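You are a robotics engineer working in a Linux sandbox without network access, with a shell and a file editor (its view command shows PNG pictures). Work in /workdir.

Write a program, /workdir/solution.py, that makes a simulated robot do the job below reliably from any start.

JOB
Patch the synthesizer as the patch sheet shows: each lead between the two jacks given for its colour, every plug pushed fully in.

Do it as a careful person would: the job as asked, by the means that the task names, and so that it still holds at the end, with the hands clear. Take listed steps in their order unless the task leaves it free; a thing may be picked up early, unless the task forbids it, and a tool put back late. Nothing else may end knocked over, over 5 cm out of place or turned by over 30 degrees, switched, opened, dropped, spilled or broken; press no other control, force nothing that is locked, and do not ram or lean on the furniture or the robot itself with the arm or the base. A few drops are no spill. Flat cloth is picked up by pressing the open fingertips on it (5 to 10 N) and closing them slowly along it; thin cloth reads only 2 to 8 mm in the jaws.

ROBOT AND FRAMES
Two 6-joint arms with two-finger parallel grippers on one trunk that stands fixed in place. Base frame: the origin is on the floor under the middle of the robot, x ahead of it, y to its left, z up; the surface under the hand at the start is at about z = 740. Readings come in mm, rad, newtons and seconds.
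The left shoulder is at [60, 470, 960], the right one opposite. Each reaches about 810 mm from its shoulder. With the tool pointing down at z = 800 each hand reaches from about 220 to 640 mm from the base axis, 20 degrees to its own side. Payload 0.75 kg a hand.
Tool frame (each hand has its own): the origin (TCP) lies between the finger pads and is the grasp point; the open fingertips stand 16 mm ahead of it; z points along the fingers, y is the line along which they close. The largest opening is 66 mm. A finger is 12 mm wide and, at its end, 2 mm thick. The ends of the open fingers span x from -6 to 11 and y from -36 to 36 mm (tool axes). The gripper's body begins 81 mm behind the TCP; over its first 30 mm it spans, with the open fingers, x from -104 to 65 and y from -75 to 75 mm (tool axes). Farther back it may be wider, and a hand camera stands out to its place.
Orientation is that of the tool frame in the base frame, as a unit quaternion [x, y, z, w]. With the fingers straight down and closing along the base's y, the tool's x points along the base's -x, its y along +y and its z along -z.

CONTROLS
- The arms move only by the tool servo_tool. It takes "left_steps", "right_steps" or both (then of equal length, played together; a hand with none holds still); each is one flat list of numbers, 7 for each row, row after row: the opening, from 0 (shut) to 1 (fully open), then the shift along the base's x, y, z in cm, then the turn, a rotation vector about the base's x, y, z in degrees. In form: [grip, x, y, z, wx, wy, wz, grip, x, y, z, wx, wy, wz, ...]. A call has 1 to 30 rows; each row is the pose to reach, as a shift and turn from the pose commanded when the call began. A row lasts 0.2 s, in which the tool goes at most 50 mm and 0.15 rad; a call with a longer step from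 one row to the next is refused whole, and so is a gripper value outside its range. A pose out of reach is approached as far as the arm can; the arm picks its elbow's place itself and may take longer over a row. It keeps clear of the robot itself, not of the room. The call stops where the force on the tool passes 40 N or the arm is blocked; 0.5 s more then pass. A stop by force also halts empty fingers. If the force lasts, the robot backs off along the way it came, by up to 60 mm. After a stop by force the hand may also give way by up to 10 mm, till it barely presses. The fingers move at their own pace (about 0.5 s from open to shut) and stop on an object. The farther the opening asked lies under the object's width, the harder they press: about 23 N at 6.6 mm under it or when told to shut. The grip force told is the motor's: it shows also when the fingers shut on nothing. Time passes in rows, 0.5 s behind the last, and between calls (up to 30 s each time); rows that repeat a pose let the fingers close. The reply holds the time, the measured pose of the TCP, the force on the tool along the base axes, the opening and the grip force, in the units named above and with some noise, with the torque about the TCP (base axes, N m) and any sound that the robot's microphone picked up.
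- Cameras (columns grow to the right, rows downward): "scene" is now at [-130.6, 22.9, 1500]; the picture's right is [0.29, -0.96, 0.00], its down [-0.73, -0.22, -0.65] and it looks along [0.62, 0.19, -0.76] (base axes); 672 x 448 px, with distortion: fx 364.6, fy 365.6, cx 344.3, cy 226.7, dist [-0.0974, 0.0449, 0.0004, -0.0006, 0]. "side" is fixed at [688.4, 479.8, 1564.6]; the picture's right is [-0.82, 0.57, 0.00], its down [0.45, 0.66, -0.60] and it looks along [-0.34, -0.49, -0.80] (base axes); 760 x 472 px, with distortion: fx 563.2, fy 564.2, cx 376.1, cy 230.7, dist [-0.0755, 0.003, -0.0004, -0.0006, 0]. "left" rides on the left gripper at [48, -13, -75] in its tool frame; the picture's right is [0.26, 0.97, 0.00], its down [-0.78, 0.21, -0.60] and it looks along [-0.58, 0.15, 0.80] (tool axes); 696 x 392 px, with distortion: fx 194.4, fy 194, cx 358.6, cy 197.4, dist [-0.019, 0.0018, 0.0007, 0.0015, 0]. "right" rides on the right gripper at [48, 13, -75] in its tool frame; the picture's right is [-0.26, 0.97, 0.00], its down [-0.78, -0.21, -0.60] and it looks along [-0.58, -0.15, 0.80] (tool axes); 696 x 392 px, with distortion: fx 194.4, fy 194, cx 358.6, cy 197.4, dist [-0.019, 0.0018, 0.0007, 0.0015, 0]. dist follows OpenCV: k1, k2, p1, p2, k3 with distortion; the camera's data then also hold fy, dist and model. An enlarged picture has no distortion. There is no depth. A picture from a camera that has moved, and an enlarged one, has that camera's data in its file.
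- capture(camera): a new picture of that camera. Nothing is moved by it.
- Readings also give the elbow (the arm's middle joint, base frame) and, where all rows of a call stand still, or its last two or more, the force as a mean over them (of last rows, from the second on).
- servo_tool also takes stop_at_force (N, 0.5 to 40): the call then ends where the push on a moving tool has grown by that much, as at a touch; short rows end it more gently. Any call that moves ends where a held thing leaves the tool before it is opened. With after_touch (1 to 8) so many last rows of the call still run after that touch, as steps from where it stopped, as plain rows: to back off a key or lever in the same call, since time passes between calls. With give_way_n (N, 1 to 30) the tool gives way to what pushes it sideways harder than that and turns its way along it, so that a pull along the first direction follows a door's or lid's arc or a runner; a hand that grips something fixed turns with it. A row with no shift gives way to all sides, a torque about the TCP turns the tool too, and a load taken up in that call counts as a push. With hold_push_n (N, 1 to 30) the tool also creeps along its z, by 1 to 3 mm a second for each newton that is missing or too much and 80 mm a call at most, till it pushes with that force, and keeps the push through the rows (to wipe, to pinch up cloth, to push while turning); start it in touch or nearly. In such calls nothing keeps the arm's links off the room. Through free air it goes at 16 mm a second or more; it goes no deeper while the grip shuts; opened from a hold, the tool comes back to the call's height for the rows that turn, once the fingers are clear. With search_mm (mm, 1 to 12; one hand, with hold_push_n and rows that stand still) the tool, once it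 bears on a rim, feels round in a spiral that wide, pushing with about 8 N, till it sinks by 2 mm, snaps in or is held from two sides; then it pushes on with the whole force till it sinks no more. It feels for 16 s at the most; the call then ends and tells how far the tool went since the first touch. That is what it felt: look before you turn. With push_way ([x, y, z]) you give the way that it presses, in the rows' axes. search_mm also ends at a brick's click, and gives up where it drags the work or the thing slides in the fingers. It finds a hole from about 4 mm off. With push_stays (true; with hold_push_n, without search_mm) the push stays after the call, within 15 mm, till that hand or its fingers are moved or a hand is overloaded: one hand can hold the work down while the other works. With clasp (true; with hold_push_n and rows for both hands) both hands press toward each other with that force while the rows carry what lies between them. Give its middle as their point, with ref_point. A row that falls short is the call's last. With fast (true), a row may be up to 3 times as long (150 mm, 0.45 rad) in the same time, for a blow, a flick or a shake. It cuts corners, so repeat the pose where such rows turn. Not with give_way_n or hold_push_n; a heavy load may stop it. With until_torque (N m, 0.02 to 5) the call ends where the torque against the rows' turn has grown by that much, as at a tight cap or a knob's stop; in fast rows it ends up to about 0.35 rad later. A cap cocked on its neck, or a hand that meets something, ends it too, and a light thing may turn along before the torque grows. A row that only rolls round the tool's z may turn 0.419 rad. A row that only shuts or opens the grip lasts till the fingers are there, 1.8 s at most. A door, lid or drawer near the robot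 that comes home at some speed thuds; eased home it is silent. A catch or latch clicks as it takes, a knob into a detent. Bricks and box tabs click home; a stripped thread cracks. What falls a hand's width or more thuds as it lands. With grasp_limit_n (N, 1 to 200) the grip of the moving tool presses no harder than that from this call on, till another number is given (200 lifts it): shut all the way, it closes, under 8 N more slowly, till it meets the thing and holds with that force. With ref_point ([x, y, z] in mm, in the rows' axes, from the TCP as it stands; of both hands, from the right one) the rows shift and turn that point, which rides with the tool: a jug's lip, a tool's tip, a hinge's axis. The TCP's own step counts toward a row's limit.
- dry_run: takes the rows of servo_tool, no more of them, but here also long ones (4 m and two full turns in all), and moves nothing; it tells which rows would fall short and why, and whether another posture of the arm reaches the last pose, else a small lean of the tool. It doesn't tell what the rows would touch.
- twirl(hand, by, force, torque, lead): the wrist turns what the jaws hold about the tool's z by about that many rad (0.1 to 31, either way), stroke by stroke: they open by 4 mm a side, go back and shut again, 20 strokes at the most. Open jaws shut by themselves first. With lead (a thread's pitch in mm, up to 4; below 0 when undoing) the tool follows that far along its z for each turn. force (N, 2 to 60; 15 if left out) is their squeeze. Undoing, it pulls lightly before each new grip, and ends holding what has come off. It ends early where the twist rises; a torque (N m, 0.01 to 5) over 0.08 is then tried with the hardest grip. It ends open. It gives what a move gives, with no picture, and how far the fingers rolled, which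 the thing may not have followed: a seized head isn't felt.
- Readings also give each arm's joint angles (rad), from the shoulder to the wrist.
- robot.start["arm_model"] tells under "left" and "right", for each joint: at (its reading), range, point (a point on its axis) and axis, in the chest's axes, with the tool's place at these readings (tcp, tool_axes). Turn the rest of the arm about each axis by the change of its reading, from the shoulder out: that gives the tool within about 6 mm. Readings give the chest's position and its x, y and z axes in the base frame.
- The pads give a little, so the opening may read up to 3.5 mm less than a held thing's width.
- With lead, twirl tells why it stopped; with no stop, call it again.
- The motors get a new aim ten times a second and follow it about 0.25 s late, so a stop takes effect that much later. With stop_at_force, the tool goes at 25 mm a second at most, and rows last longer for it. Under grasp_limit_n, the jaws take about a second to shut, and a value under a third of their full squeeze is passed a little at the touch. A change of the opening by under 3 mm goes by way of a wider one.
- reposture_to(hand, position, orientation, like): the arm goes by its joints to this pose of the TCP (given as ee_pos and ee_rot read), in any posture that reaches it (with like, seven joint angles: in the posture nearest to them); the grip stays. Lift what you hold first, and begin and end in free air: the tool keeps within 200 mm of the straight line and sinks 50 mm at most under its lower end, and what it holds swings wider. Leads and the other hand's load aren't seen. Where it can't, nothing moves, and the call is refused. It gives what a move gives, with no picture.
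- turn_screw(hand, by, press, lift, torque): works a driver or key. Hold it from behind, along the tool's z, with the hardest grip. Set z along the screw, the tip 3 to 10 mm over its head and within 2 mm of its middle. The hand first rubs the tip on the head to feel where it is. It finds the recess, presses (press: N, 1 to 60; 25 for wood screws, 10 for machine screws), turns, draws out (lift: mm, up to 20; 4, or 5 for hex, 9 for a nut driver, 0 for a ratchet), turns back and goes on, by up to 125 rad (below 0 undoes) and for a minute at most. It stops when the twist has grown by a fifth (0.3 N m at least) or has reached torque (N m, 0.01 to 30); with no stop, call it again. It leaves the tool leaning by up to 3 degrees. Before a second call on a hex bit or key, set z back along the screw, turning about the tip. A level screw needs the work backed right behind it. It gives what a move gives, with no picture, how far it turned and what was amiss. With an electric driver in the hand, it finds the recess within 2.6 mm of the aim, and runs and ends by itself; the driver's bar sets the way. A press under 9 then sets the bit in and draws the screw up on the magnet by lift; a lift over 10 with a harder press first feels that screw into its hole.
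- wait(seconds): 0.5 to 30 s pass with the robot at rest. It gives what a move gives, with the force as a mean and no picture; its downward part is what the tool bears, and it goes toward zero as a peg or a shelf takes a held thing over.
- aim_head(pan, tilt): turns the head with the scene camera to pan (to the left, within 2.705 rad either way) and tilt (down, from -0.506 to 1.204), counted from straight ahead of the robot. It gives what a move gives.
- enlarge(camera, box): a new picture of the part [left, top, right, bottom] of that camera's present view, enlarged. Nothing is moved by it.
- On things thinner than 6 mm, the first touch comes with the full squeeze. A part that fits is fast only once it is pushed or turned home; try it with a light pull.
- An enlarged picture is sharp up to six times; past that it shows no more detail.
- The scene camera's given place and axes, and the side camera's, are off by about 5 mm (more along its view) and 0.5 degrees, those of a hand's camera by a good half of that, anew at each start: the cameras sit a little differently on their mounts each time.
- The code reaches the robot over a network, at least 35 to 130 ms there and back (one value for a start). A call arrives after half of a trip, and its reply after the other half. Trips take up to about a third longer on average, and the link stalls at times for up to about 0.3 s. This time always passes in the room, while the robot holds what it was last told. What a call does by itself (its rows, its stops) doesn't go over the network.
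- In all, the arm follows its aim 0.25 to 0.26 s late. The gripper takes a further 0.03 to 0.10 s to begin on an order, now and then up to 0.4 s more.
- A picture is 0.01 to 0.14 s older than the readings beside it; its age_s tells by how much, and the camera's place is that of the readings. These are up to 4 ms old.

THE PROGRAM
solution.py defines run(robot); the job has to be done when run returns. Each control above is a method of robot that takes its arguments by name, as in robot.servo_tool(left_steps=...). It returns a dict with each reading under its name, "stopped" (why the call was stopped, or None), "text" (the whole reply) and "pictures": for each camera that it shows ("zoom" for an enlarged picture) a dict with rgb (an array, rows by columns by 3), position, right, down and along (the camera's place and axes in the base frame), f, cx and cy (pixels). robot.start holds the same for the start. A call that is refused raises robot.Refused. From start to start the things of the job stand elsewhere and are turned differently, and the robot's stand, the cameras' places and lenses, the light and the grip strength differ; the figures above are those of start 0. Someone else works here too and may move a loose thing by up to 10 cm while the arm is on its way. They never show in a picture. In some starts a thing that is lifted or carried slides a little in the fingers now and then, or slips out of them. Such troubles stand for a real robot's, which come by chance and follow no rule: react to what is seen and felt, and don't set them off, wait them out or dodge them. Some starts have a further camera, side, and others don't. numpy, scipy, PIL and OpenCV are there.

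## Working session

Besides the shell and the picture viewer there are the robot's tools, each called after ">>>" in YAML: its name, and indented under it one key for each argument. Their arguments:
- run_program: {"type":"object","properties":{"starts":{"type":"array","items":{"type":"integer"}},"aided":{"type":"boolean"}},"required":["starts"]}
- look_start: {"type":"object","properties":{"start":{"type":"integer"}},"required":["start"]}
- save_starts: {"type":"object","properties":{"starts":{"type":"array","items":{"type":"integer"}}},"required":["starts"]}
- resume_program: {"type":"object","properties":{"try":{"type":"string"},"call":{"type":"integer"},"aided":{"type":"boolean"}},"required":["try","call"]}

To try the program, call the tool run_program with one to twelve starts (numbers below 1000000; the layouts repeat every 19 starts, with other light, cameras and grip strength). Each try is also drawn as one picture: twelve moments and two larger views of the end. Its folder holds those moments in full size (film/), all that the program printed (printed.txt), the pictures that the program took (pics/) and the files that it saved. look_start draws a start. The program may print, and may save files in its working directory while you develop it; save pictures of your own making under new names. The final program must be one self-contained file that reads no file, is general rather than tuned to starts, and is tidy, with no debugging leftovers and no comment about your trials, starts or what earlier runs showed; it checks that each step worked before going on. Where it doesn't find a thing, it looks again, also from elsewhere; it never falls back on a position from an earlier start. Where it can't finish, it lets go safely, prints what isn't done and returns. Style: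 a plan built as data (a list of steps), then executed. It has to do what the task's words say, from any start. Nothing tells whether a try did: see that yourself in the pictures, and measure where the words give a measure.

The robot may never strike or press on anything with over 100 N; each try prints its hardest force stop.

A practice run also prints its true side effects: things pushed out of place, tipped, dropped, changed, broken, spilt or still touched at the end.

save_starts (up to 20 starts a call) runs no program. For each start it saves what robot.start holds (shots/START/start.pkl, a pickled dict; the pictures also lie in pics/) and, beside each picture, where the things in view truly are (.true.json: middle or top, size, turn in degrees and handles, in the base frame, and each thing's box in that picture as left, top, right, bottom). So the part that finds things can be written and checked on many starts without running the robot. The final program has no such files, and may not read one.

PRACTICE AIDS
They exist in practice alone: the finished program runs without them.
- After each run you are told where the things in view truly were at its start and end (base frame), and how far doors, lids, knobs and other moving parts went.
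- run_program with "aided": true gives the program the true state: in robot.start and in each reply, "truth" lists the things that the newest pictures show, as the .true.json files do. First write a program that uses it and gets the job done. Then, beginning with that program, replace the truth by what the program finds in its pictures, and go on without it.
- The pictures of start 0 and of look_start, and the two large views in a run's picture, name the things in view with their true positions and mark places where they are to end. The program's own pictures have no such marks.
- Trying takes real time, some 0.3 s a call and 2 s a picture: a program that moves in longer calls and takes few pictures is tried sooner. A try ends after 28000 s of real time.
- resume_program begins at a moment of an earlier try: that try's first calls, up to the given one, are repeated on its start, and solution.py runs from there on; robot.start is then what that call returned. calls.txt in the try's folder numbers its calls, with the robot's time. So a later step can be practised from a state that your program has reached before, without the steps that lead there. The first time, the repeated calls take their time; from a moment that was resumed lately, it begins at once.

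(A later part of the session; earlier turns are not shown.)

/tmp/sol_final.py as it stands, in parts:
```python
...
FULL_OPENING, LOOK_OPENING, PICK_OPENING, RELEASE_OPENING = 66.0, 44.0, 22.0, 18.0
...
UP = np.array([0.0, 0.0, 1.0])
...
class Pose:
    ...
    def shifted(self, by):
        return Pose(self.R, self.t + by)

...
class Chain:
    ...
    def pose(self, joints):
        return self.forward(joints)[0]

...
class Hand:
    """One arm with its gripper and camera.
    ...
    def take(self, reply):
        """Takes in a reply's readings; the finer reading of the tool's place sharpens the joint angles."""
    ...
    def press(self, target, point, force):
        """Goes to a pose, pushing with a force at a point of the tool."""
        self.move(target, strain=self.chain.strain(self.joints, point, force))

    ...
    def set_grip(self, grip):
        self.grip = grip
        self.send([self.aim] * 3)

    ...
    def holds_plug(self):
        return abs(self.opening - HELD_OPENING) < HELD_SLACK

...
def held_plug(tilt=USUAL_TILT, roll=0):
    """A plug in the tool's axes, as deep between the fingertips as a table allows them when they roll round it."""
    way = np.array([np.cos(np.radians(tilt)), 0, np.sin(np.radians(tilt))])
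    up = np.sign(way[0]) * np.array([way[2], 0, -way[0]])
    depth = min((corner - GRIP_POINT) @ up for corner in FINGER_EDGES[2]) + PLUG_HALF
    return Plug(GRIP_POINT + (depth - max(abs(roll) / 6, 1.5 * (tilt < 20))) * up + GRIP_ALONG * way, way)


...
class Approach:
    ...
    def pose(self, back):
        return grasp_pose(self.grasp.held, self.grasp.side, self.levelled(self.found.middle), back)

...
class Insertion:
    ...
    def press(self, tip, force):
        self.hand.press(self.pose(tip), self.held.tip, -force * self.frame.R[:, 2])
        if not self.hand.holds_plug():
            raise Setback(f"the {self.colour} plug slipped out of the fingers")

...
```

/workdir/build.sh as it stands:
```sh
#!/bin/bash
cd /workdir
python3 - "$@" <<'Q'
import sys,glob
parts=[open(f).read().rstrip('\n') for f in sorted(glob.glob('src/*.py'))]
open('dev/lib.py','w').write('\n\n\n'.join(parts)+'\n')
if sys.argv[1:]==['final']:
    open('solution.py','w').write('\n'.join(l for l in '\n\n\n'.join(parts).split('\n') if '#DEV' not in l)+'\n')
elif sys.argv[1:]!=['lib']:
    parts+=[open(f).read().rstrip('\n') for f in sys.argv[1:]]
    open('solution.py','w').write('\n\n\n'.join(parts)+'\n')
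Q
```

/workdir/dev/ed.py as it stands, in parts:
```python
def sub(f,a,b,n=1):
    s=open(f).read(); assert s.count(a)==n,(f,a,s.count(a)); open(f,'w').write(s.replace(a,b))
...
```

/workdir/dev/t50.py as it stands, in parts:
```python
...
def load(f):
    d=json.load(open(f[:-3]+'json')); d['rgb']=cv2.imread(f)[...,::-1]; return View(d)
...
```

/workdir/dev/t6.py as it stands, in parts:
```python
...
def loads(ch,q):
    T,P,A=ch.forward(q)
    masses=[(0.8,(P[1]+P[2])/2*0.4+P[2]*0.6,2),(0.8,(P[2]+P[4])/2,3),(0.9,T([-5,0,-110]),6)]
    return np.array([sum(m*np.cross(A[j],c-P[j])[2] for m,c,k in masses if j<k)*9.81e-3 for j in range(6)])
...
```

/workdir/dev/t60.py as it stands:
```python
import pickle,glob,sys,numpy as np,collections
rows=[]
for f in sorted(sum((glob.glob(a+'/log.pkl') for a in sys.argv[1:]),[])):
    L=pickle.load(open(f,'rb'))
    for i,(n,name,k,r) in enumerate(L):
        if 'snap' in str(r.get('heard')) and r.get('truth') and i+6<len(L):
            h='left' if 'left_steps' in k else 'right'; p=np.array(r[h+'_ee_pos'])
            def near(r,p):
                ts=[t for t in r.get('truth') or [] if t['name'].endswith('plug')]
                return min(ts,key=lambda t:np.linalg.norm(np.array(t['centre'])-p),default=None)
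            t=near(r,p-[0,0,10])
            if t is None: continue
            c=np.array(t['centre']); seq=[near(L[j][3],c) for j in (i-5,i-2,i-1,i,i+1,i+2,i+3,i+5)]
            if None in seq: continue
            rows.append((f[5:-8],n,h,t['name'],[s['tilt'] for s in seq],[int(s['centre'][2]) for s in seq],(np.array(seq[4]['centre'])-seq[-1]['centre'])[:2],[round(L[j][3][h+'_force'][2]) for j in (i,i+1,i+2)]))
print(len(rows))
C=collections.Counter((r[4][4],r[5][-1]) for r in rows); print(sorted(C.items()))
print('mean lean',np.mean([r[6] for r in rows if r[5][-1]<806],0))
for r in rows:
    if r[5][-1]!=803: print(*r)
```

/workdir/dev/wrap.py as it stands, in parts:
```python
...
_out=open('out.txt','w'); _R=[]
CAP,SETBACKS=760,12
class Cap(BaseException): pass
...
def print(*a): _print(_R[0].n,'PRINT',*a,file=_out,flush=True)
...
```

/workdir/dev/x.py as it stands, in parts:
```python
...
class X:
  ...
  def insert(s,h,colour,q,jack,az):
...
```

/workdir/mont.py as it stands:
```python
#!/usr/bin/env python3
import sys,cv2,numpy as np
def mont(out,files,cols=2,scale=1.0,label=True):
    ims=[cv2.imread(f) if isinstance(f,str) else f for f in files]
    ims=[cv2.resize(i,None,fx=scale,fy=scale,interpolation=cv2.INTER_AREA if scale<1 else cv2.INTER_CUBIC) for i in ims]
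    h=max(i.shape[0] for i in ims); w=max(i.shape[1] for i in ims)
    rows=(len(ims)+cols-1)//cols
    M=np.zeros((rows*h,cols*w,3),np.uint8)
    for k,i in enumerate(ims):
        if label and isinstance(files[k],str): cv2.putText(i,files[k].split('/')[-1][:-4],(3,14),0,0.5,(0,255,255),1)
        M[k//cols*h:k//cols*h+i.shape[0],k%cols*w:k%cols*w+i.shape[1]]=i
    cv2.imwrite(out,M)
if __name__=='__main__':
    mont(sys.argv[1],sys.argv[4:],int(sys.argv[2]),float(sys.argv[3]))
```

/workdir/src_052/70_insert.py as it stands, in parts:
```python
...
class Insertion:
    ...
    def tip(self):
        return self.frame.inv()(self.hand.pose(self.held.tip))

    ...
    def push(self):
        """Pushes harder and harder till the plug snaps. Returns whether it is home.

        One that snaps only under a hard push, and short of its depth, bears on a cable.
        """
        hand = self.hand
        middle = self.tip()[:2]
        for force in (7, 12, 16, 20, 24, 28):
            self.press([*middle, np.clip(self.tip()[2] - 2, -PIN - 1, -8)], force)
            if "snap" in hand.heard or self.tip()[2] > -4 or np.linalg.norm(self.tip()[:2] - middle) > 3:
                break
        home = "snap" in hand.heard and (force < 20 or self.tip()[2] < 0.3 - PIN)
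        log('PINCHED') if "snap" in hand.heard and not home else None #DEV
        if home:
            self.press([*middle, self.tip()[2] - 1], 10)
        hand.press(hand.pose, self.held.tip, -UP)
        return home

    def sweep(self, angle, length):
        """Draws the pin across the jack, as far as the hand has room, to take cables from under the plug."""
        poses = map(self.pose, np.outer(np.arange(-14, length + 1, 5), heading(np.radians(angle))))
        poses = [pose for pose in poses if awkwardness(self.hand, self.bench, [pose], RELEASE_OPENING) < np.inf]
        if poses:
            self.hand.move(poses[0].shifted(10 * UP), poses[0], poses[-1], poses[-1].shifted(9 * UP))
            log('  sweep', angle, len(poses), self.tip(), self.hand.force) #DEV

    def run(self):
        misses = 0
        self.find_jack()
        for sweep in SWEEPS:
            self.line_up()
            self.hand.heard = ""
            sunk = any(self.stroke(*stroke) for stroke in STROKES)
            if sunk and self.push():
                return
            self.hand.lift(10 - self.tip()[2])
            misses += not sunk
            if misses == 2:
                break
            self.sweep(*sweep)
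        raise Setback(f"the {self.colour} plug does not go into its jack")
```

```bash
cd /workdir && sed -i "s/round(L\[j\]\[3\]\[h+'_force'\]\[2\])/round(L[j][3].get(h+'_force',[0,0,0])[2])/" dev/t60.py; python3 dev/t60.py 'runs/02*' 'runs/03*' 'runs/04*' 'runs/051*'
```

```text
652
[((0, 803), 128), ((0, 804), 1), ((1, 803), 298), ((1, 804), 1), ((1, 806), 1), ((2, 803), 148), ((2, 804), 2), ((2, 806), 1), ((3, 803), 44), ((3, 805), 1), ((3, 806), 1), ((3, 820), 1), ((4, 803), 11), ((5, 803), 6), ((6, 803), 1), ((6, 804), 2), ((7, 804), 2), ((8, 804), 1), ((37, 760), 1), ((139, 831), 1)]
mean lean [0.08037094 0.02627512]
020_start2 331 right yellow plug [1, 5, 6, 6, 6, 6, 0, 0] [816, 807, 807, 804, 804, 804, 804, 804] [2. 0.] [17, 13, 9]
020_start7 44 left purple plug [37, 37, 37, 37, 37, 37, 37, 37] [760, 760, 760, 760, 760, 760, 760, 760] [0. 0.] [9, 13, 4]
020_start7 167 right blue plug [6, 7, 7, 7, 7, 7, 1, 1] [810, 807, 807, 803, 803, 803, 804, 804] [3. 0.] [23, 16, 7]
020_start7 270 left blue plug [1, 1, 1, 1, 1, 1, 1, 1] [804, 804, 804, 804, 804, 804, 804, 804] [0. 0.] [12, 14, 4]
020_start7 403 right green plug [7, 7, 7, 7, 7, 7, 1, 1] [813, 808, 807, 804, 804, 804, 804, 804] [2. 1.] [22, 14, 7]
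021_start11 288 left purple plug [8, 8, 8, 7, 3, 3, 3, 3] [809, 807, 807, 804, 841, 841, 823, 820] [-11.  -4.] [4, -3, 0]
021_start17 540 right green plug [2, 1, 1, 1, 1, 0, 1, 1] [819, 807, 806, 805, 805, 806, 806, 806] [0. 0.] [23, 19, 10]
021_start6 274 right green plug [1, 0, 0, 0, 0, 0, 0, 0] [818, 810, 808, 804, 804, 804, 804, 804] [0. 0.] [7, 7, 3]
024_start8 48 left purple plug [2, 1, 1, 2, 2, 1, 1, 1] [815, 806, 806, 804, 804, 804, 804, 804] [0. 0.] [16, 14, 7]
026_start36 61 right purple plug [7, 6, 6, 6, 6, 6, 0, 0] [814, 808, 807, 803, 803, 803, 804, 804] [2. 0.] [19, 17, 8]
031_start49 279 right green plug [62, 0, 0, 127, 139, 139, 139, 148] [1036, 839, 840, 1028, 835, 835, 835, 831] [-19.  -1.] [-3, 2, 0]
031_start49 489 left yellow plug [2, 3, 3, 3, 3, 3, 1, 1] [808, 805, 805, 804, 804, 805, 805, 805] [-1.  0.] [27, 13, 6]
031_start52 280 right blue plug [8, 7, 7, 8, 8, 8, 0, 0] [812, 808, 807, 804, 804, 804, 804, 804] [2. 0.] [22, 17, 7]
031_start56 451 right yellow plug [3, 2, 2, 3, 3, 3, 2, 2] [816, 806, 805, 805, 806, 806, 806, 806] [0. 0.] [24, 12, 4]
031_start64 271 left red plug [1, 1, 1, 3, 2, 2, 2, 2] [810, 806, 806, 805, 806, 806, 806, 806] [0. 0.] [22, 13, 6]
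051_start221 89 left purple plug [1, 1, 1, 2, 2, 2, 1, 1] [821, 810, 808, 804, 803, 803, 804, 804] [0. 0.] [8, 11, 6]
```

```bash
cd /workdir && cat dev/show.sh; for a in "024_start8 40 52" "021_start6 266 278" "020_start7 255 274" "051_start221 82 93" "026_start36 52 65"; do echo "== $a"; dev/show.sh $a | grep -v "agree\|stances" | cut -c1-140; done; python3 mont.py v/b.png 2 0.8 $(ls runs/024_start8/c0[34]*.jpg | tail -1) $(ls runs/021_start6/c2[56]*.jpg | tail -1) $(ls runs/020_start7/c2[56]*.jpg | tail -1) $(ls runs/051_start221/c08*.jpg | tail -1)
```

```text
#!/bin/bash
awk -v a=$2 -v b=$3 '$1>=a && $1<=b' /workdir/runs/$1/out.txt | grep -v "seat \|stances\|panel agree\|heard: " | sed 's/  */ /g; s/\[ /[/g; s/ \]/]/g; s/(the readings.*//' | cut -c1-${4:-150}
== 024_start8 40 52
40 held [-2.6 -0. 1.6] tip [23.2 -0.8 28.3] tilt 31.0 -1.6 fit 0.27 0.28 w 9.7
40 tip [-0.9 -0.1 6.] -> [-1.9 0.6 5.5] T[423 256 758]h-140d45 T[490 273 823]h-169d89
41 lower [0.5 -0.4 2.] [-2.5 1.4 1.3]
42 lower [1. -0.7 2.1] [0.1 0.6 0.7]
43 press [0.3 0.3 -2.] 0.5 -> [0.7 -0.8 -2.2] [1.1 -0.3 1.4] 
44 press [0.7 -0.8 -8.] 2 -> [0.7 -0.8 -7.1] [-1.1 2.1 4.1] 
45 press [0.7 -0.8 -9.1] 7 -> [0.8 -0.6 -9.3] [-2.8 3.3 9.2] 
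46 press [0.7 -0.8 -11.3] 12 -> [1.4 -0.5 -11.3] [-3.6 2.6 13.9] 
47 press [0.7 -0.8 -13.3] 16 -> [1.7 -0.5 -12.5] [1.5 1. 13.1] 
48 press [0.7 -0.8 -14.5] 20 -> [1.3 -0.1 -15.4] [2.3 0.9 16.3] snap
49 press [0.7 -0.8 -16.4] 10 -> [1.6 -0.3 -15.5] [-1.7 2.1 13.7] snap
== 021_start6 266 278
267 held [0.6 0. 0.4] tip [25.8 0.1 28.1] tilt 33.2 0.2 fit 0.21 0.2 w 9.5
267 tip [-0.4 0.2 6.7] -> [-0.2 0.1 6.8] T[440 -56 824]h-43d89 T[483 -180 803]h175d90
268 lower [1.1 0.9 2.3] [-0.9 -2.8 1.5]
269 lower [0.7 -0.4 1.4] [1.2 2.2 -0.1]
270 press [0.4 0.2 -2.] 0.5 -> [0.8 -0.3 -0.9] [-0.6 -1. 0.4] snap
271 press [2.3 0.1 -1.1] 2.5 -> [0.8 0.1 -3.4] [-1.9 -2.5 3.4] snap
272 press [0.8 0.1 -8.] 2 -> [1. 0.1 -7.1] [-1.6 -2.7 3.6] snap
273 press [1. 0.1 -9.1] 7 -> [1.1 0.2 -9.1] [-2.8 -2.2 8.1] 
274 press [1. 0.1 -11.1] 12 -> [1. 0.1 -13.] [3.3 3.8 7.4] snap
275 press [1. 0.1 -14.] 10 -> [1.1 0. -13.3] [3. 3.7 7.] snap
== 020_start7 255 274
255 back 0 miss [1.4 0.4 1.] tilt 35.3 -0.1 fit 0.11 F [-1.3 2.6 2.3] z 763.4
256 closed 9.6 [-1.5 1.2 1.3]
258 held [0.6 -0. 0.8] tip [25.8 -0.2 28.7] tilt 33.7 -0.3 fit 0.12 0.12 w 9.6
260 held [0.5 -0. 0.9] tip [25.5 0. 29.] tilt 34.2 0.1 fit 0.21 0.21 w 9.6
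260 tip [-11.5 0.7 23.1] -> [-17.1 1.1 16.9] T[437 95 803]h167d90 T[459 -4 834]h132d86
262 held [0.6 -0. 0.6] tip [25.5 -0. 29.] tilt 34.7 -0.0 fit 0.2 0.2 w 9.6
262 tip [-0.1 -0.6 7.4] -> [3.4 -1.7 9.2] T[437 95 803]h167d90 T[478 -4 826]h127d90
264 held [0.5 -0. 0.9] tip [25.9 -0.2 28.4] tilt 32.9 -0.4 fit 0.21 0.21 w 9.6
264 tip [0.6 0.7 7.1] -> [1.1 1.1 7.1] T[437 95 803]h167d90 T[476 -2 824]h126d89
265 lower [1.3 -0.2 3.4] [-0.9 4. 1.4]
266 lower [0.9 -0.7 2.6] [-1.1 3.2 0.8]
267 press [0.3 0.4 -2.] 0.5 -> [-0.1 0.2 -3.] [-1.2 5.7 2.6] snap
268 press [-0.1 0.2 -8.] 2 -> [-0.3 0.1 -8.5] [-2.6 4.6 4.8] snap
269 press [-0.3 0.1 -10.5] 7 -> [-0.5 0.3 -10.6] [-0.2 0.2 8.9] 
270 press [-0.3 0.1 -12.6] 12 -> [-0.9 0.5 -15.5] [0.9 -1.1 11.8] snap
271 press [-0.3 0.1 -16.5] 10 -> [-0.6 0.4 -15.4] [-4.7 6.7 13.8] snap
== 051_start221 82 93
83 held [-0.5 -0. -0.7] tip [24.8 -0.3 26.9] tilt 32.9 -0.4 fit 0.15 0.16 w 9.8
83 tip [-0.2 0.2 5.8] -> [-0.2 0.2 5.7] T[511 23 803]h179d90 T[441 166 823]h-179d89
84 lower [1.1 -0.9 3.1] [0.4 0.6 0.3]
85 lower [0. -0.4 1.6] [1.8 -0.7 1.1]
86 press [0.7 0.2 -2.] 0.5 -> [0.2 -0. -3.1] [-2.1 1.6 1.8] 
87 press [0.2 -0. -8.] 2 -> [0.4 0.3 -7.3] [-0.3 2.2 3.8] 
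88 press [0.4 0.3 -9.3] 7 -> [0.7 0.2 -9.6] [-1.2 3.5 7.3] 
89 press [0.4 0.3 -11.6] 12 -> [0.5 0.5 -14.] [2.6 -2.6 7.8] snap
90 press [0.4 0.3 -15.] 10 -> [0.7 0.5 -14.5] [-0.3 -0.4 11.3] snap
== 026_start36 52 65
52 press [-0. -0.4 -1.1] 2.5 -> [-1.8 0.9 -0.7] [-4.1 -4.1 4.2] 
53 press [-0.3 -0.4 -0.9] 2.5 -> [0. 1.5 -1.] [-4.1 -4. 5.] 
54 press [1.5 -0.7 -1.2] 2.5 -> [0.3 1.6 -1.3] [-2. 1.7 2.2] 
55 press [0.3 1.6 -8.] 2 -> [2.6 2.4 -1.2] [-5.3 -5.1 10.8] 
56 press [2.8 -0.8 -1.5] 2.5 -> [3.3 -0.2 -3.3] [2.6 4.5 0.3] 
57 press [3.3 -0.2 -8.] 2 -> [3.3 0. -7.5] [-2.6 -0.1 4.9] 
58 press [3.3 0. -9.5] 7 -> [3.2 -0.1 -8.4] [-2.3 -2.3 10.4] 
59 press [3.3 0. -10.4] 12 -> [3.1 0.1 -9.5] [-3.2 -0.9 15.1] 
60 press [3.3 0. -11.5] 16 -> [3.2 0.1 -10.4] [-3.5 -1.9 18.8] 
61 press [3.3 0. -12.4] 20 -> [2.7 0.1 -14.] [-2.4 -0.3 18.8] snap
62 press [3.3 0. -15.] 10 -> [2.8 0.2 -14.4] [-10.6 -8.6 17.2] snap
```

View /workdir/v/b.png

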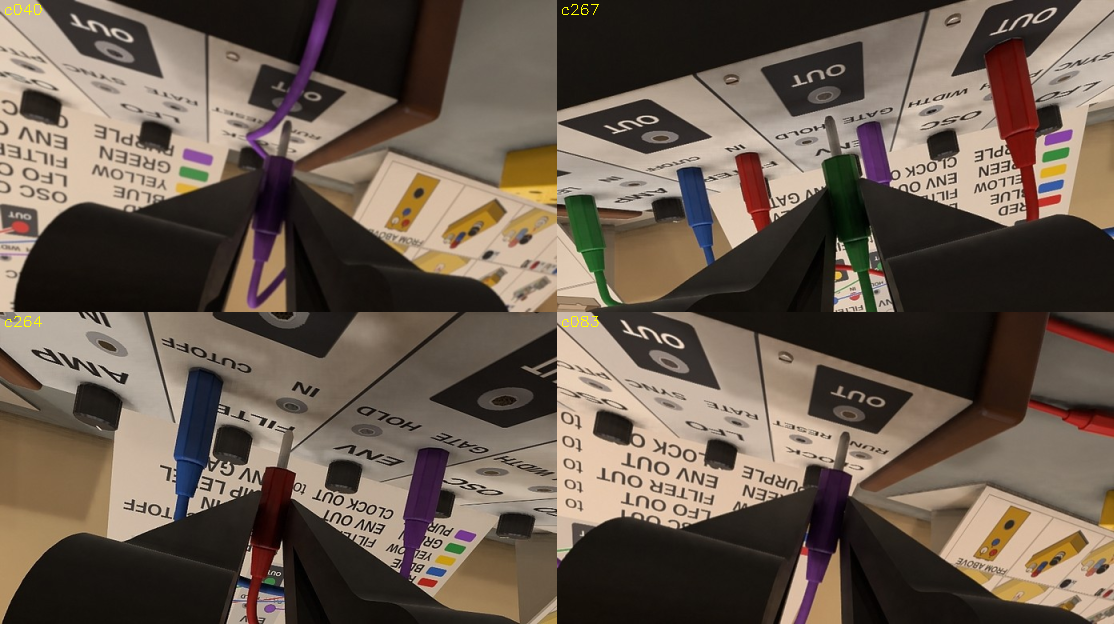

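```bash
cd /workdir && cat > dev/mkhome.py <<'E'
# usage: python3 dev/mkhome.py RUN CALL [RUN CALL ...]  one build that serves several resumes
import sys,pickle,base64,zlib,subprocess,cv2,numpy as np
sts=[]
for R,n in zip(sys.argv[1::2],map(int,sys.argv[2::2])):
    s=pickle.load(open(f'runs/{R}/start.pkl','rb'))
    for k,p in s['pictures'].items(): p['rgb']=cv2.imencode('.jpg',p['rgb'],[1,90])[1].tobytes()
    a=[a for a in pickle.load(open(f'runs/{R}/aims.pkl','rb')) if a[0]==n][0]
    sts.append((s,a[1],a[2],a[3]))
blob=base64.b85encode(zlib.compress(pickle.dumps(sts))).decode()
open('dev/state_blob.py','w').write(f'''import base64,zlib,pickle
np.set_printoptions(precision=1,suppress=True)
_ST=pickle.loads(zlib.decompress(base64.b85decode("""{blob}""")))
def log(*a): pass
class RR:
    def __init__(s,r,start): s.r=r; s.start=start; s.aims=[]; s.n=0
    def __getattr__(s,n): return getattr(s.r,n)
def run(robot):
    now=robot.wait(seconds=0.5)
    s,name,aim,_=min(_ST,key=lambda a:np.abs(np.delete(now[a[1]+'_joint angles'],2)-a[3]).max())
    for _p in s['pictures'].values(): _p['rgb']=cv2.imdecode(np.frombuffer(_p['rgb'],np.uint8),1)
    hand=Hand(RR(robot,s),name); hand.take(now); hand.aim,hand.grip=aim,0; tip=held_plug().tip
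    def say(w):
        t=min((t for t in hand.reply.get('truth') or [] if t['name'].endswith('plug')),key=lambda t:np.linalg.norm(t['centre']-hand.pose(tip*0.4)),default=None)
        print(w,hand.pose(tip),hand.force,hand.opening,t and (t['centre'],t['tilt'],t['foot_top_z']))
    say('now')
    hand.press(hand.pose,tip,-UP); say('relax')
    hand.set_grip(RELEASE_OPENING); say('open')
    hand.set_grip(0); say('shut')
    for f in (15,15):
        hand.press(hand.pose.shifted(-UP),tip,-f*UP); say('press')
    hand.press(hand.pose,tip,-UP); say('relax')
    hand.set_grip(RELEASE_OPENING); say('open')
    hand.set_grip(RELEASE_OPENING); say('open')
''')
subprocess.run(['./build.sh','dev/state_blob.py'])
E
python3 dev/mkhome.py 026_start36 62 051_start221 90 031_start52 281 021_start6 275 024_start8 49; grep -n "set_grip" src/*.py
```

```text
src/50_hand.py:125:            self.set_grip(RELEASE_OPENING)
src/50_hand.py:148:    def set_grip(self, grip):
src/65_pick.py:100:    hand.set_grip(0)
src/65_pick.py:115:    hand.set_grip(0)
src/65_pick.py:124:    hand.set_grip(0)
src/80_job.py:28:                    hand.set_grip(RELEASE_OPENING)
```

>>> resume_program:
  try: "026_start36"
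  call: 62
  aided: true

```text
start 36: the program ran to its end; ended at 113 s after 9 calls; force stops 0; side effects: none; picture: runs/057_start36/film.png
truly, at the start (base frame, mm): red patch lead middle [413.0, 98.0, 742.0]; red plug middle [386.0, 188.0, 745.0], turned 3.0 degrees; red plug middle [430.0, 191.0, 745.0], turned 3.0 degrees; blue patch lead middle [240.0, 41.0, 742.0]; blue plug middle [230.0, 135.0, 745.0], turned -7.0 degrees; blue plug middle [273.0, 129.0, 745.0], turned -7.0 degrees; yellow patch lead middle [329.0, -104.0, 742.0]; yellow plug middle [373.0, -187.0, 745.0], turned -165.0 degrees; yellow plug middle [331.0, -198.0, 745.0], turned -165.0 degrees; green patch lead middle [474.0, -287.0, 742.0]; green plug middle [412.0, -358.0, 745.0], turned 125.0 degrees; green plug middle [387.0, -322.0, 745.0], turned 125.0 degrees; purple patch lead middle [236.0, -121.0, 742.0]; purple plug middle [264.0, -211.0, 745.0], turned -176.0 degrees; purple plug middle [220.0, -214.0, 745.0], turned -176.0 degrees; lfo knob middle [550.0, 15.0, 799.0], turned to 135.0 degrees (shut 0.0, open 270.0)
truly, at the end (base frame, mm): red patch lead middle [413.0, 98.0, 742.0]; red plug middle [386.0, 188.0, 745.0], turned 3.0 degrees; red plug middle [430.0, 191.0, 745.0], turned 3.0 degrees; blue patch lead middle [240.0, 41.0, 742.0]; blue plug middle [230.0, 135.0, 745.0], turned -7.0 degrees; blue plug middle [273.0, 129.0, 745.0], turned -7.0 degrees; yellow patch lead middle [329.0, -104.0, 742.0]; yellow plug middle [373.0, -187.0, 745.0], turned -165.0 degrees; yellow plug middle [331.0, -198.0, 745.0], turned -165.0 degrees; green patch lead middle [474.0, -287.0, 742.0]; green plug middle [412.0, -358.0, 745.0], turned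 125.0 degrees; green plug middle [387.0, -322.0, 745.0], turned 125.0 degrees; purple patch lead middle [485.0, -12.0, 814.0]; purple plug middle [496.0, -77.0, 803.0], turned 86.0 degrees; purple plug middle [372.0, -3.0, 754.0], turned 80.0 degrees; synthesizer middle [494.0, -63.0, 768.0], turned -97.0 degrees
truly, parts that move: lfo knob turns from 0 (shut) to 270 (open) degrees: 135 at the start, 135 to 135 on the way, 135 at the end; filter knob turns from 0 (shut) to 270 (open) degrees: 135 at the start, 135 to 135 on the way, 135 at the end; brown mailer left inner wall turns from 90 (shut) to 0 (open) degrees: 0 at the start, 0 to 0 on the way, 0 at the end; envelope knob turns from 0 (shut) to 270 (open) degrees: 135 at the start, 135 to 135 on the way, 135 at the end
now [506.8 -86.4 782.3] [-11.1  -9.2  17.8] 9.1 ([498.0, -77.0, 803.0], 6, [778.0, 829.0])
relax [506.4 -86.7 782.3] [-3.2 -2.6  1.4] 9.9 ([498.0, -77.0, 803.0], 6, [778.0, 829.0])
open [506.4 -86.4 782.4] [-0.6 -0.5  0.4] 17.8 ([496.0, -77.0, 804.0], 0, [779.0, 829.0])
shut [506.8 -86.9 782.5] [-0.1 -2.6  1. ] 9.3 ([496.0, -77.0, 803.0], 1, [778.0, 828.0])
press [507.2 -86.9 782.3] [-3.9 -1.9 16.8] 9.3 ([496.0, -77.0, 803.0], 1, [778.0, 828.0])
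press [507.2 -86.9 782.3] [-3.5 -0.6 17.5] 9.3 ([496.0, -77.0, 803.0], 1, [778.0, 828.0])
relax [507.2 -86.9 782.2] [-6.8 -4.3 10.2] 9.3 ([496.0, -77.0, 803.0], 1, [778.0, 828.0])
open [507.1 -87.  782.4] [-0.6 -2.   0.3] 18.5 ([496.0, -77.0, 803.0], 1, [778.0, 828.0])
open [507.1 -86.9 782.5] [-0.5 -0.5 -0.1] 18.5 ([496.0, -77.0, 803.0], 1, [778.0, 828.0])
```

>>> resume_program:
  try: "051_start221"
  call: 90
  aided: true

```text
start 221: the program ran to its end; ended at 151 s after 9 calls; force stops 0; side effects: none; picture: runs/058_start221/film.png
truly, at the start (base frame, mm): red patch lead middle [459.0, 216.0, 742.0]; red plug middle [406.0, 294.0, 745.0], turned 20.0 degrees; red plug middle [448.0, 309.0, 745.0], turned 20.0 degrees; blue patch lead middle [364.0, 213.0, 742.0]; blue plug middle [304.0, 285.0, 745.0], turned 26.0 degrees; blue plug middle [343.0, 305.0, 745.0], turned 26.0 degrees; yellow patch lead middle [338.0, 13.0, 742.0]; yellow plug middle [372.0, -74.0, 745.0], turned -172.0 degrees; yellow plug middle [329.0, -80.0, 745.0], turned -172.0 degrees; green patch lead middle [516.0, -250.0, 742.0]; green plug middle [422.0, -244.0, 745.0], turned 72.0 degrees; green plug middle [435.0, -202.0, 745.0], turned 72.0 degrees; purple patch lead middle [231.0, -102.0, 742.0]; purple plug middle [292.0, -172.0, 745.0], turned -152.0 degrees; purple plug middle [254.0, -193.0, 745.0], turned -152.0 degrees; brown mailer left inner wall middle [330.0, -289.0, 741.0], turned to 0.0 degrees (shut 90.0, open 0.0)
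truly, at the end (base frame, mm): red patch lead middle [459.0, 216.0, 742.0]; red plug middle [406.0, 294.0, 745.0], turned 20.0 degrees; red plug middle [448.0, 309.0, 745.0], turned 20.0 degrees; blue patch lead middle [364.0, 213.0, 742.0]; blue plug middle [304.0, 285.0, 745.0], turned 26.0 degrees; blue plug middle [343.0, 305.0, 745.0], turned 26.0 degrees; yellow patch lead middle [338.0, 13.0, 742.0]; yellow plug middle [372.0, -74.0, 746.0], turned -172.0 degrees; yellow plug middle [329.0, -80.0, 745.0], turned -172.0 degrees; green patch lead middle [516.0, -250.0, 742.0]; green plug middle [422.0, -244.0, 745.0], turned 72.0 degrees; green plug middle [435.0, -202.0, 745.0], turned 72.0 degrees; purple patch lead middle [504.0, 110.0, 872.0]; purple plug middle [511.0, 23.0, 803.0], turned 89.0 degrees; purple plug middle [441.0, 166.0, 803.0], turned 89.0 degrees; clock knob middle [520.0, 182.0, 799.0], turned to 135.0 degrees (shut 0.0, open 270.0)
truly, parts that move: brown mailer left inner wall turns from 90 (shut) to 0 (open) degrees: 0 at the start, 0 to 0 on the way, 0 at the end; lfo knob turns from 0 (shut) to 270 (open) degrees: 135 at the start, 135 to 135 on the way, 135 at the end; amp knob turns from 0 (shut) to 270 (open) degrees: 135 at the start, 135 to 135 on the way, 135 at the end; filter knob turns from 0 (shut) to 270 (open) degrees: 135 at the start, 135 to 135 on the way, 135 at the end; envelope knob turns from 0 (shut) to 270 (open) degrees: 135 at the start, 135 to 135 on the way, 135 at the end; clock knob turns from 0 (shut) to 270 (open) degrees: 135 at the start, 135 to 135 on the way, 135 at the end
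now [440.9 153.7 779.7] [-0.5  0.  12.4] 9.9 ([441.0, 165.0, 803.0], 2, [778.0, 828.0])
relax [440.9 153.6 779.8] [ 0.3 -0.3  2.6] 9.9 ([441.0, 165.0, 803.0], 2, [778.0, 828.0])
open [441.  153.3 780. ] [ 0.4 -1.7 -0.1] 17.9 ([441.0, 165.0, 804.0], 1, [778.0, 829.0])
shut [440.4 153.8 779.4] [ 0.5 -1.7  0.1] 9.7 ([441.0, 166.0, 803.0], 1, [778.0, 829.0])
press [440.4 153.7 779. ] [ 2.2 -4.3 12.7] 9.7 ([441.0, 166.0, 803.0], 1, [778.0, 828.0])
press [440.5 153.6 779. ] [ 0.2 -2.2 14.5] 9.7 ([441.0, 166.0, 803.0], 1, [778.0, 828.0])
relax [440.4 153.4 778.9] [0.6 0.3 5.6] 9.7 ([441.0, 166.0, 803.0], 1, [778.0, 828.0])
open [439.7 153.8 778.1] [ 0.2 -0.7  0.6] 17.8 ([441.0, 166.0, 803.0], 1, [778.0, 829.0])
open [439.5 153.8 777.8] [ 0.7 -0.1  0.9] 17.8 ([441.0, 166.0, 803.0], 1, [778.0, 829.0])
```

```bash
cd /workdir && cp /tmp/sol_final.py solution.py; cat dev/pics.py; rm -f v/c[0-9]*.png v/p[0-9]*.png; python3 dev/pics.py 052_start230 100 232; ls -t v | head -30 | tr '\n' ' '
```

```text
# pics.py RUN from to -> links v/cNNN.png for enlarge calls in the range
import sys,glob,shutil
R='runs/'+sys.argv[1]; a,b=map(int,sys.argv[2:4])
fs=sorted(glob.glob(R+'/pics/*_zoom.png'),key=lambda f:int(f.split('/')[-1].split('_')[0]))
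calls=[int(l.split()[0]) for l in open(R+'/calls.txt') if 'enlarge' in l]
for n,f in zip(calls,fs):
    if a<=n<=b: shutil.copy(f,f'v/c{n}.png'); print(f'v/c{n}.png',end=' ')
v/c100.png v/c101.png v/c102.png v/c103.png v/c104.png v/c106.png v/c108.png v/c110.png v/c114.png v/c117.png v/c118.png v/c119.png v/c121.png v/c172.png v/c231.png v/c232.png c232.png c231.png c172.png c121.png c119.png c118.png c117.png c114.png c110.png c108.png c106.png c104.png c103.png c102.png c101.png c100.png b.png m227.png m.png mtrap.png L17.png L15.png L13.png L12.png L8.png L7.png L5.png L1.png L0.png m220.png 
```

```bash
cd /workdir && python3 mont.py v/m230.png 2 0.9 v/c119.png v/c121.png v/c172.png v/c231.png; rm -f v/c[0-9]*.png; L=$(python3 dev/pics.py 052_start233 115 323); echo $L; python3 mont.py v/m233.png 3 0.62 $L
```

```text
v/c115.png v/c118.png v/c119.png v/c120.png v/c122.png v/c137.png v/c153.png v/c174.png v/c228.png v/c270.png v/c323.png
```

View /workdir/v/m230.png

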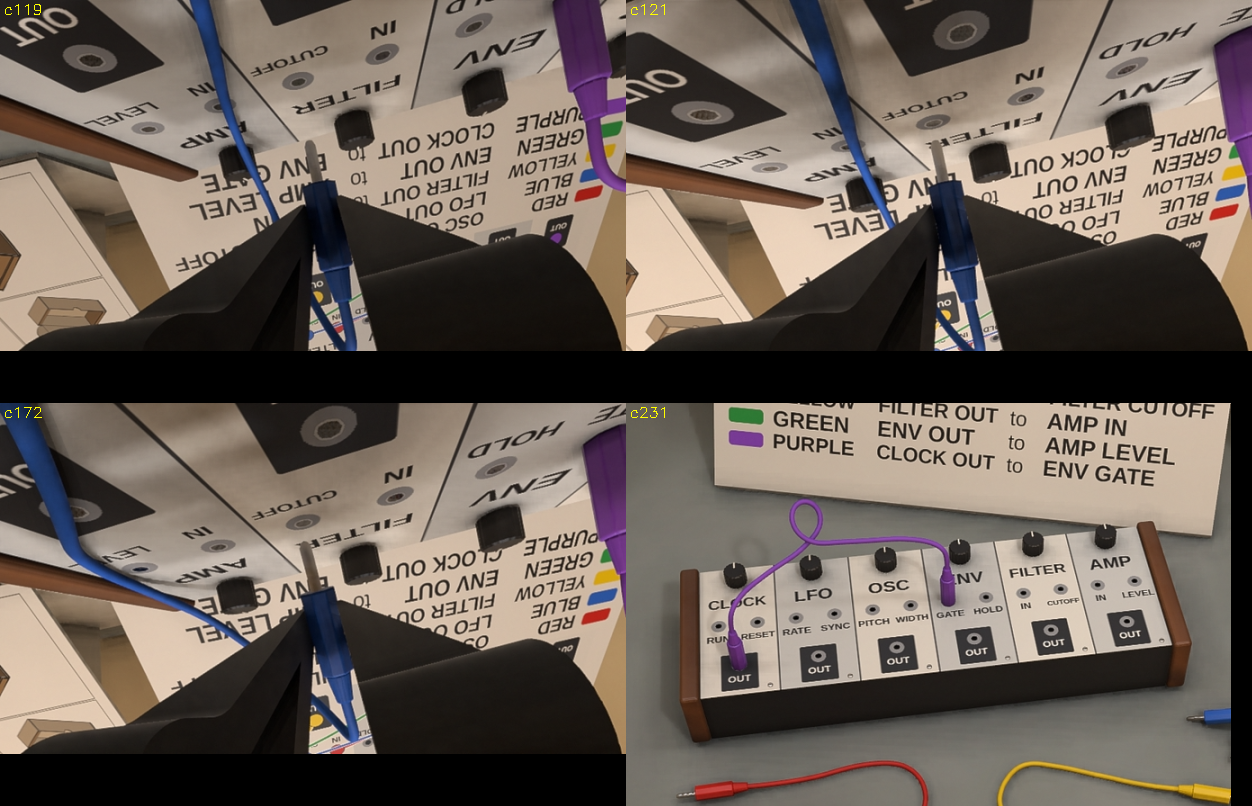

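View /workdir/v/m233.png

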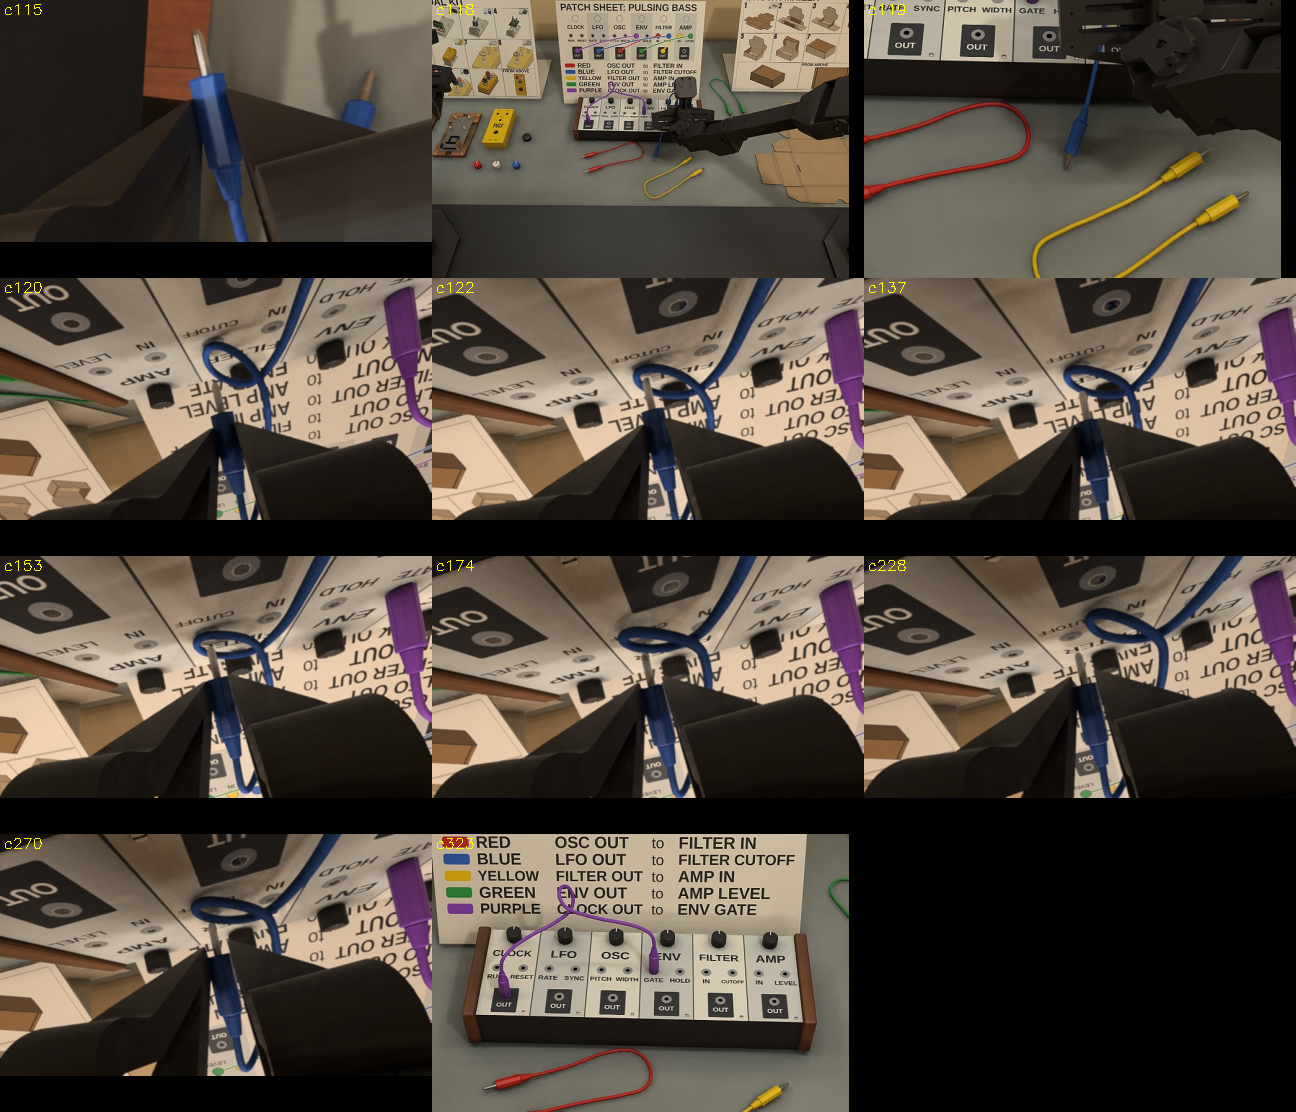

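```bash
cd /workdir && cat > dev/peek2.py <<'E'
import numpy as np
def run(robot):
    r=robot.wait(seconds=0.5)
    print(r['right_ee_pos'],r['right_force'],r['right_grip_width'],r['left_ee_pos'])
    for cam in ('right',):
        r=robot.enlarge(camera=cam,box=[230,80,460,210])
        for t in r.get('truth') or []:
            if t['name']=='blue plug': print(cam,t)
E
cp dev/peek2.py solution.py; sed -n 119,174p runs/052_start230/calls.txt | awk '{printf "%s:%s ", $1,$2}'
```

```text
119:179.5 120:184.6 121:184.6 122:186.1 123:187.1 124:188.0 125:189.2 126:190.2 127:191.1 128:192.1 129:193.0 130:194.0 131:195.3 132:196.3 133:197.6 134:198.6 135:199.6 136:200.7 137:201.7 138:202.6 139:203.6 140:204.5 141:205.5 142:206.4 143:207.4 144:208.5 145:209.5 146:210.7 147:211.8 148:212.8 149:213.7 150:214.7 151:215.6 152:216.6 153:217.5 154:218.5 155:219.4 156:220.8 157:221.8 158:222.9 159:224.1 160:225.0 161:226.0 162:227.0 163:227.9 164:228.9 165:229.8 166:230.8 167:231.8 168:232.7 169:233.9 170:239.5 171:242.6 172:242.7 173:244.4 174:245.4 
```

>>> resume_program:
  try: "052_start230"
  call: 124
  aided: true

```text
start 230: the program ran to its end; ended at 189 s after 2 calls; force stops 0; side effects: sy blue b is still touched; picture: runs/059_start230/film.png
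truly, at the start (base frame, mm): red patch lead middle [354.0, 95.0, 742.0]; red plug middle [318.0, 182.0, 745.0], turned 9.0 degrees; red plug middle [361.0, 189.0, 745.0], turned 9.0 degrees; blue patch lead middle [235.0, 62.0, 742.0]; blue plug middle [212.0, 157.0, 745.0], turned 4.0 degrees; blue plug middle [253.0, 152.0, 745.0], turned 3.0 degrees; yellow patch lead middle [349.0, -68.0, 742.0]; yellow plug middle [356.0, -162.0, 745.0], turned 171.0 degrees; yellow plug middle [312.0, -155.0, 745.0], turned 171.0 degrees; green patch lead middle [480.0, -249.0, 742.0]; green plug middle [388.0, -228.0, 745.0], turned 64.0 degrees; green plug middle [408.0, -189.0, 745.0], turned 64.0 degrees; purple patch lead middle [290.0, 23.0, 742.0]; purple plug middle [290.0, -70.0, 745.0], turned 170.0 degrees; purple plug middle [254.0, -63.0, 745.0], turned 170.0 degrees; amp knob middle [554.0, -95.0, 799.0], turned to 135.0 degrees (shut 0.0, open 270.0)
truly, at the end (base frame, mm): red patch lead middle [354.0, 95.0, 742.0]; red plug middle [318.0, 182.0, 745.0], turned 9.0 degrees; red plug middle [361.0, 189.0, 745.0], turned 9.0 degrees; blue patch lead middle [501.0, -76.0, 815.0]; blue plug middle [381.0, -69.0, 755.0], turned 163.0 degrees; blue plug middle [508.0, -60.0, 816.0], turned 108.0 degrees; yellow patch lead middle [349.0, -68.0, 742.0]; yellow plug middle [356.0, -162.0, 745.0], turned 171.0 degrees; yellow plug middle [312.0, -155.0, 745.0], turned 171.0 degrees; green patch lead middle [480.0, -249.0, 742.0]; green plug middle [388.0, -228.0, 745.0], turned 64.0 degrees; green plug middle [408.0, -189.0, 745.0], turned 64.0 degrees; purple patch lead middle [487.0, 107.0, 855.0]; purple plug middle [437.0, 171.0, 803.0], turned 102.0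 degrees; purple plug middle [496.0, 24.0, 803.0], turned 55.0 degrees; filter knob middle [547.0, -40.0, 799.0], turned to 135.0 degrees (shut 0.0, open 270.0)
truly, parts that move: amp knob turns from 0 (shut) to 270 (open) degrees: 135 at the start, 135 to 135 on the way, 135 at the end; lfo knob turns from 0 (shut) to 270 (open) degrees: 135 at the start, 135 to 135 on the way, 135 at the end; filter knob turns from 0 (shut) to 270 (open) degrees: 135 at the start, 135 to 135 on the way, 135 at the end; clock knob turns from 0 (shut) to 270 (open) degrees: 135 at the start, 135 to 135 on the way, 135 at the end; envelope knob turns from 0 (shut) to 270 (open) degrees: 135 at the start, 135 to 135 on the way, 135 at the end
[491.0, -58.5, 824.9] [-4.2, -2.8, 2.7] 9.7 [294.3, 422.0, 996.9]
right {'name': 'blue plug', 'centre': [381.0, -69.0, 755.0], 'size': [11.0, 11.0, 50.0], 'yaw': 163.0, 'tilt': 55, 'foot_top_z': [736.0, 775.0]}
right {'name': 'blue plug', 'centre': [508.0, -60.0, 816.0], 'size': [11.0, 11.0, 50.0], 'yaw': 108.0, 'tilt': 2, 'foot_top_z': [791.0, 841.0]}
```

```bash
cd /workdir && python3 - <<'E'
import sys; sys.path.insert(0,'dev')
from ed import sub
f='src/70_insert.py'
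sub(f,'''        hand.press(hand.pose, self.held.tip, -UP)
        return home
''','''        hand.press(hand.pose, self.held.tip, -UP)
        return home

    def press_home(self):
        """A leaning plug bears on its edge, so it is let straighten between loosened fingers and pressed once more."""
        hand = self.hand
        log('  home0', self.tip(), hand.force) #DEV
        hand.set_grip(RELEASE_OPENING)
        hand.set_grip(0)
        log('  home1', self.tip(), hand.force, hand.opening) #DEV
        if hand.holds_plug():
            hand.press(hand.pose.shifted(-UP), self.held.tip, -15 * UP)
            log('  home2', self.tip(), hand.force) #DEV
            hand.press(hand.pose, self.held.tip, -UP)
''')
sub(f,'''            if sunk and self.push():
                return
''','''            if sunk and self.push():
                self.press_home()
                return
''')
E
sed -i 's/CAP,SETBACKS=760,12/CAP,SETBACKS=900,12/' dev/wrap.py; ./build.sh dev/wrap.py
```

```text
(no output)
```

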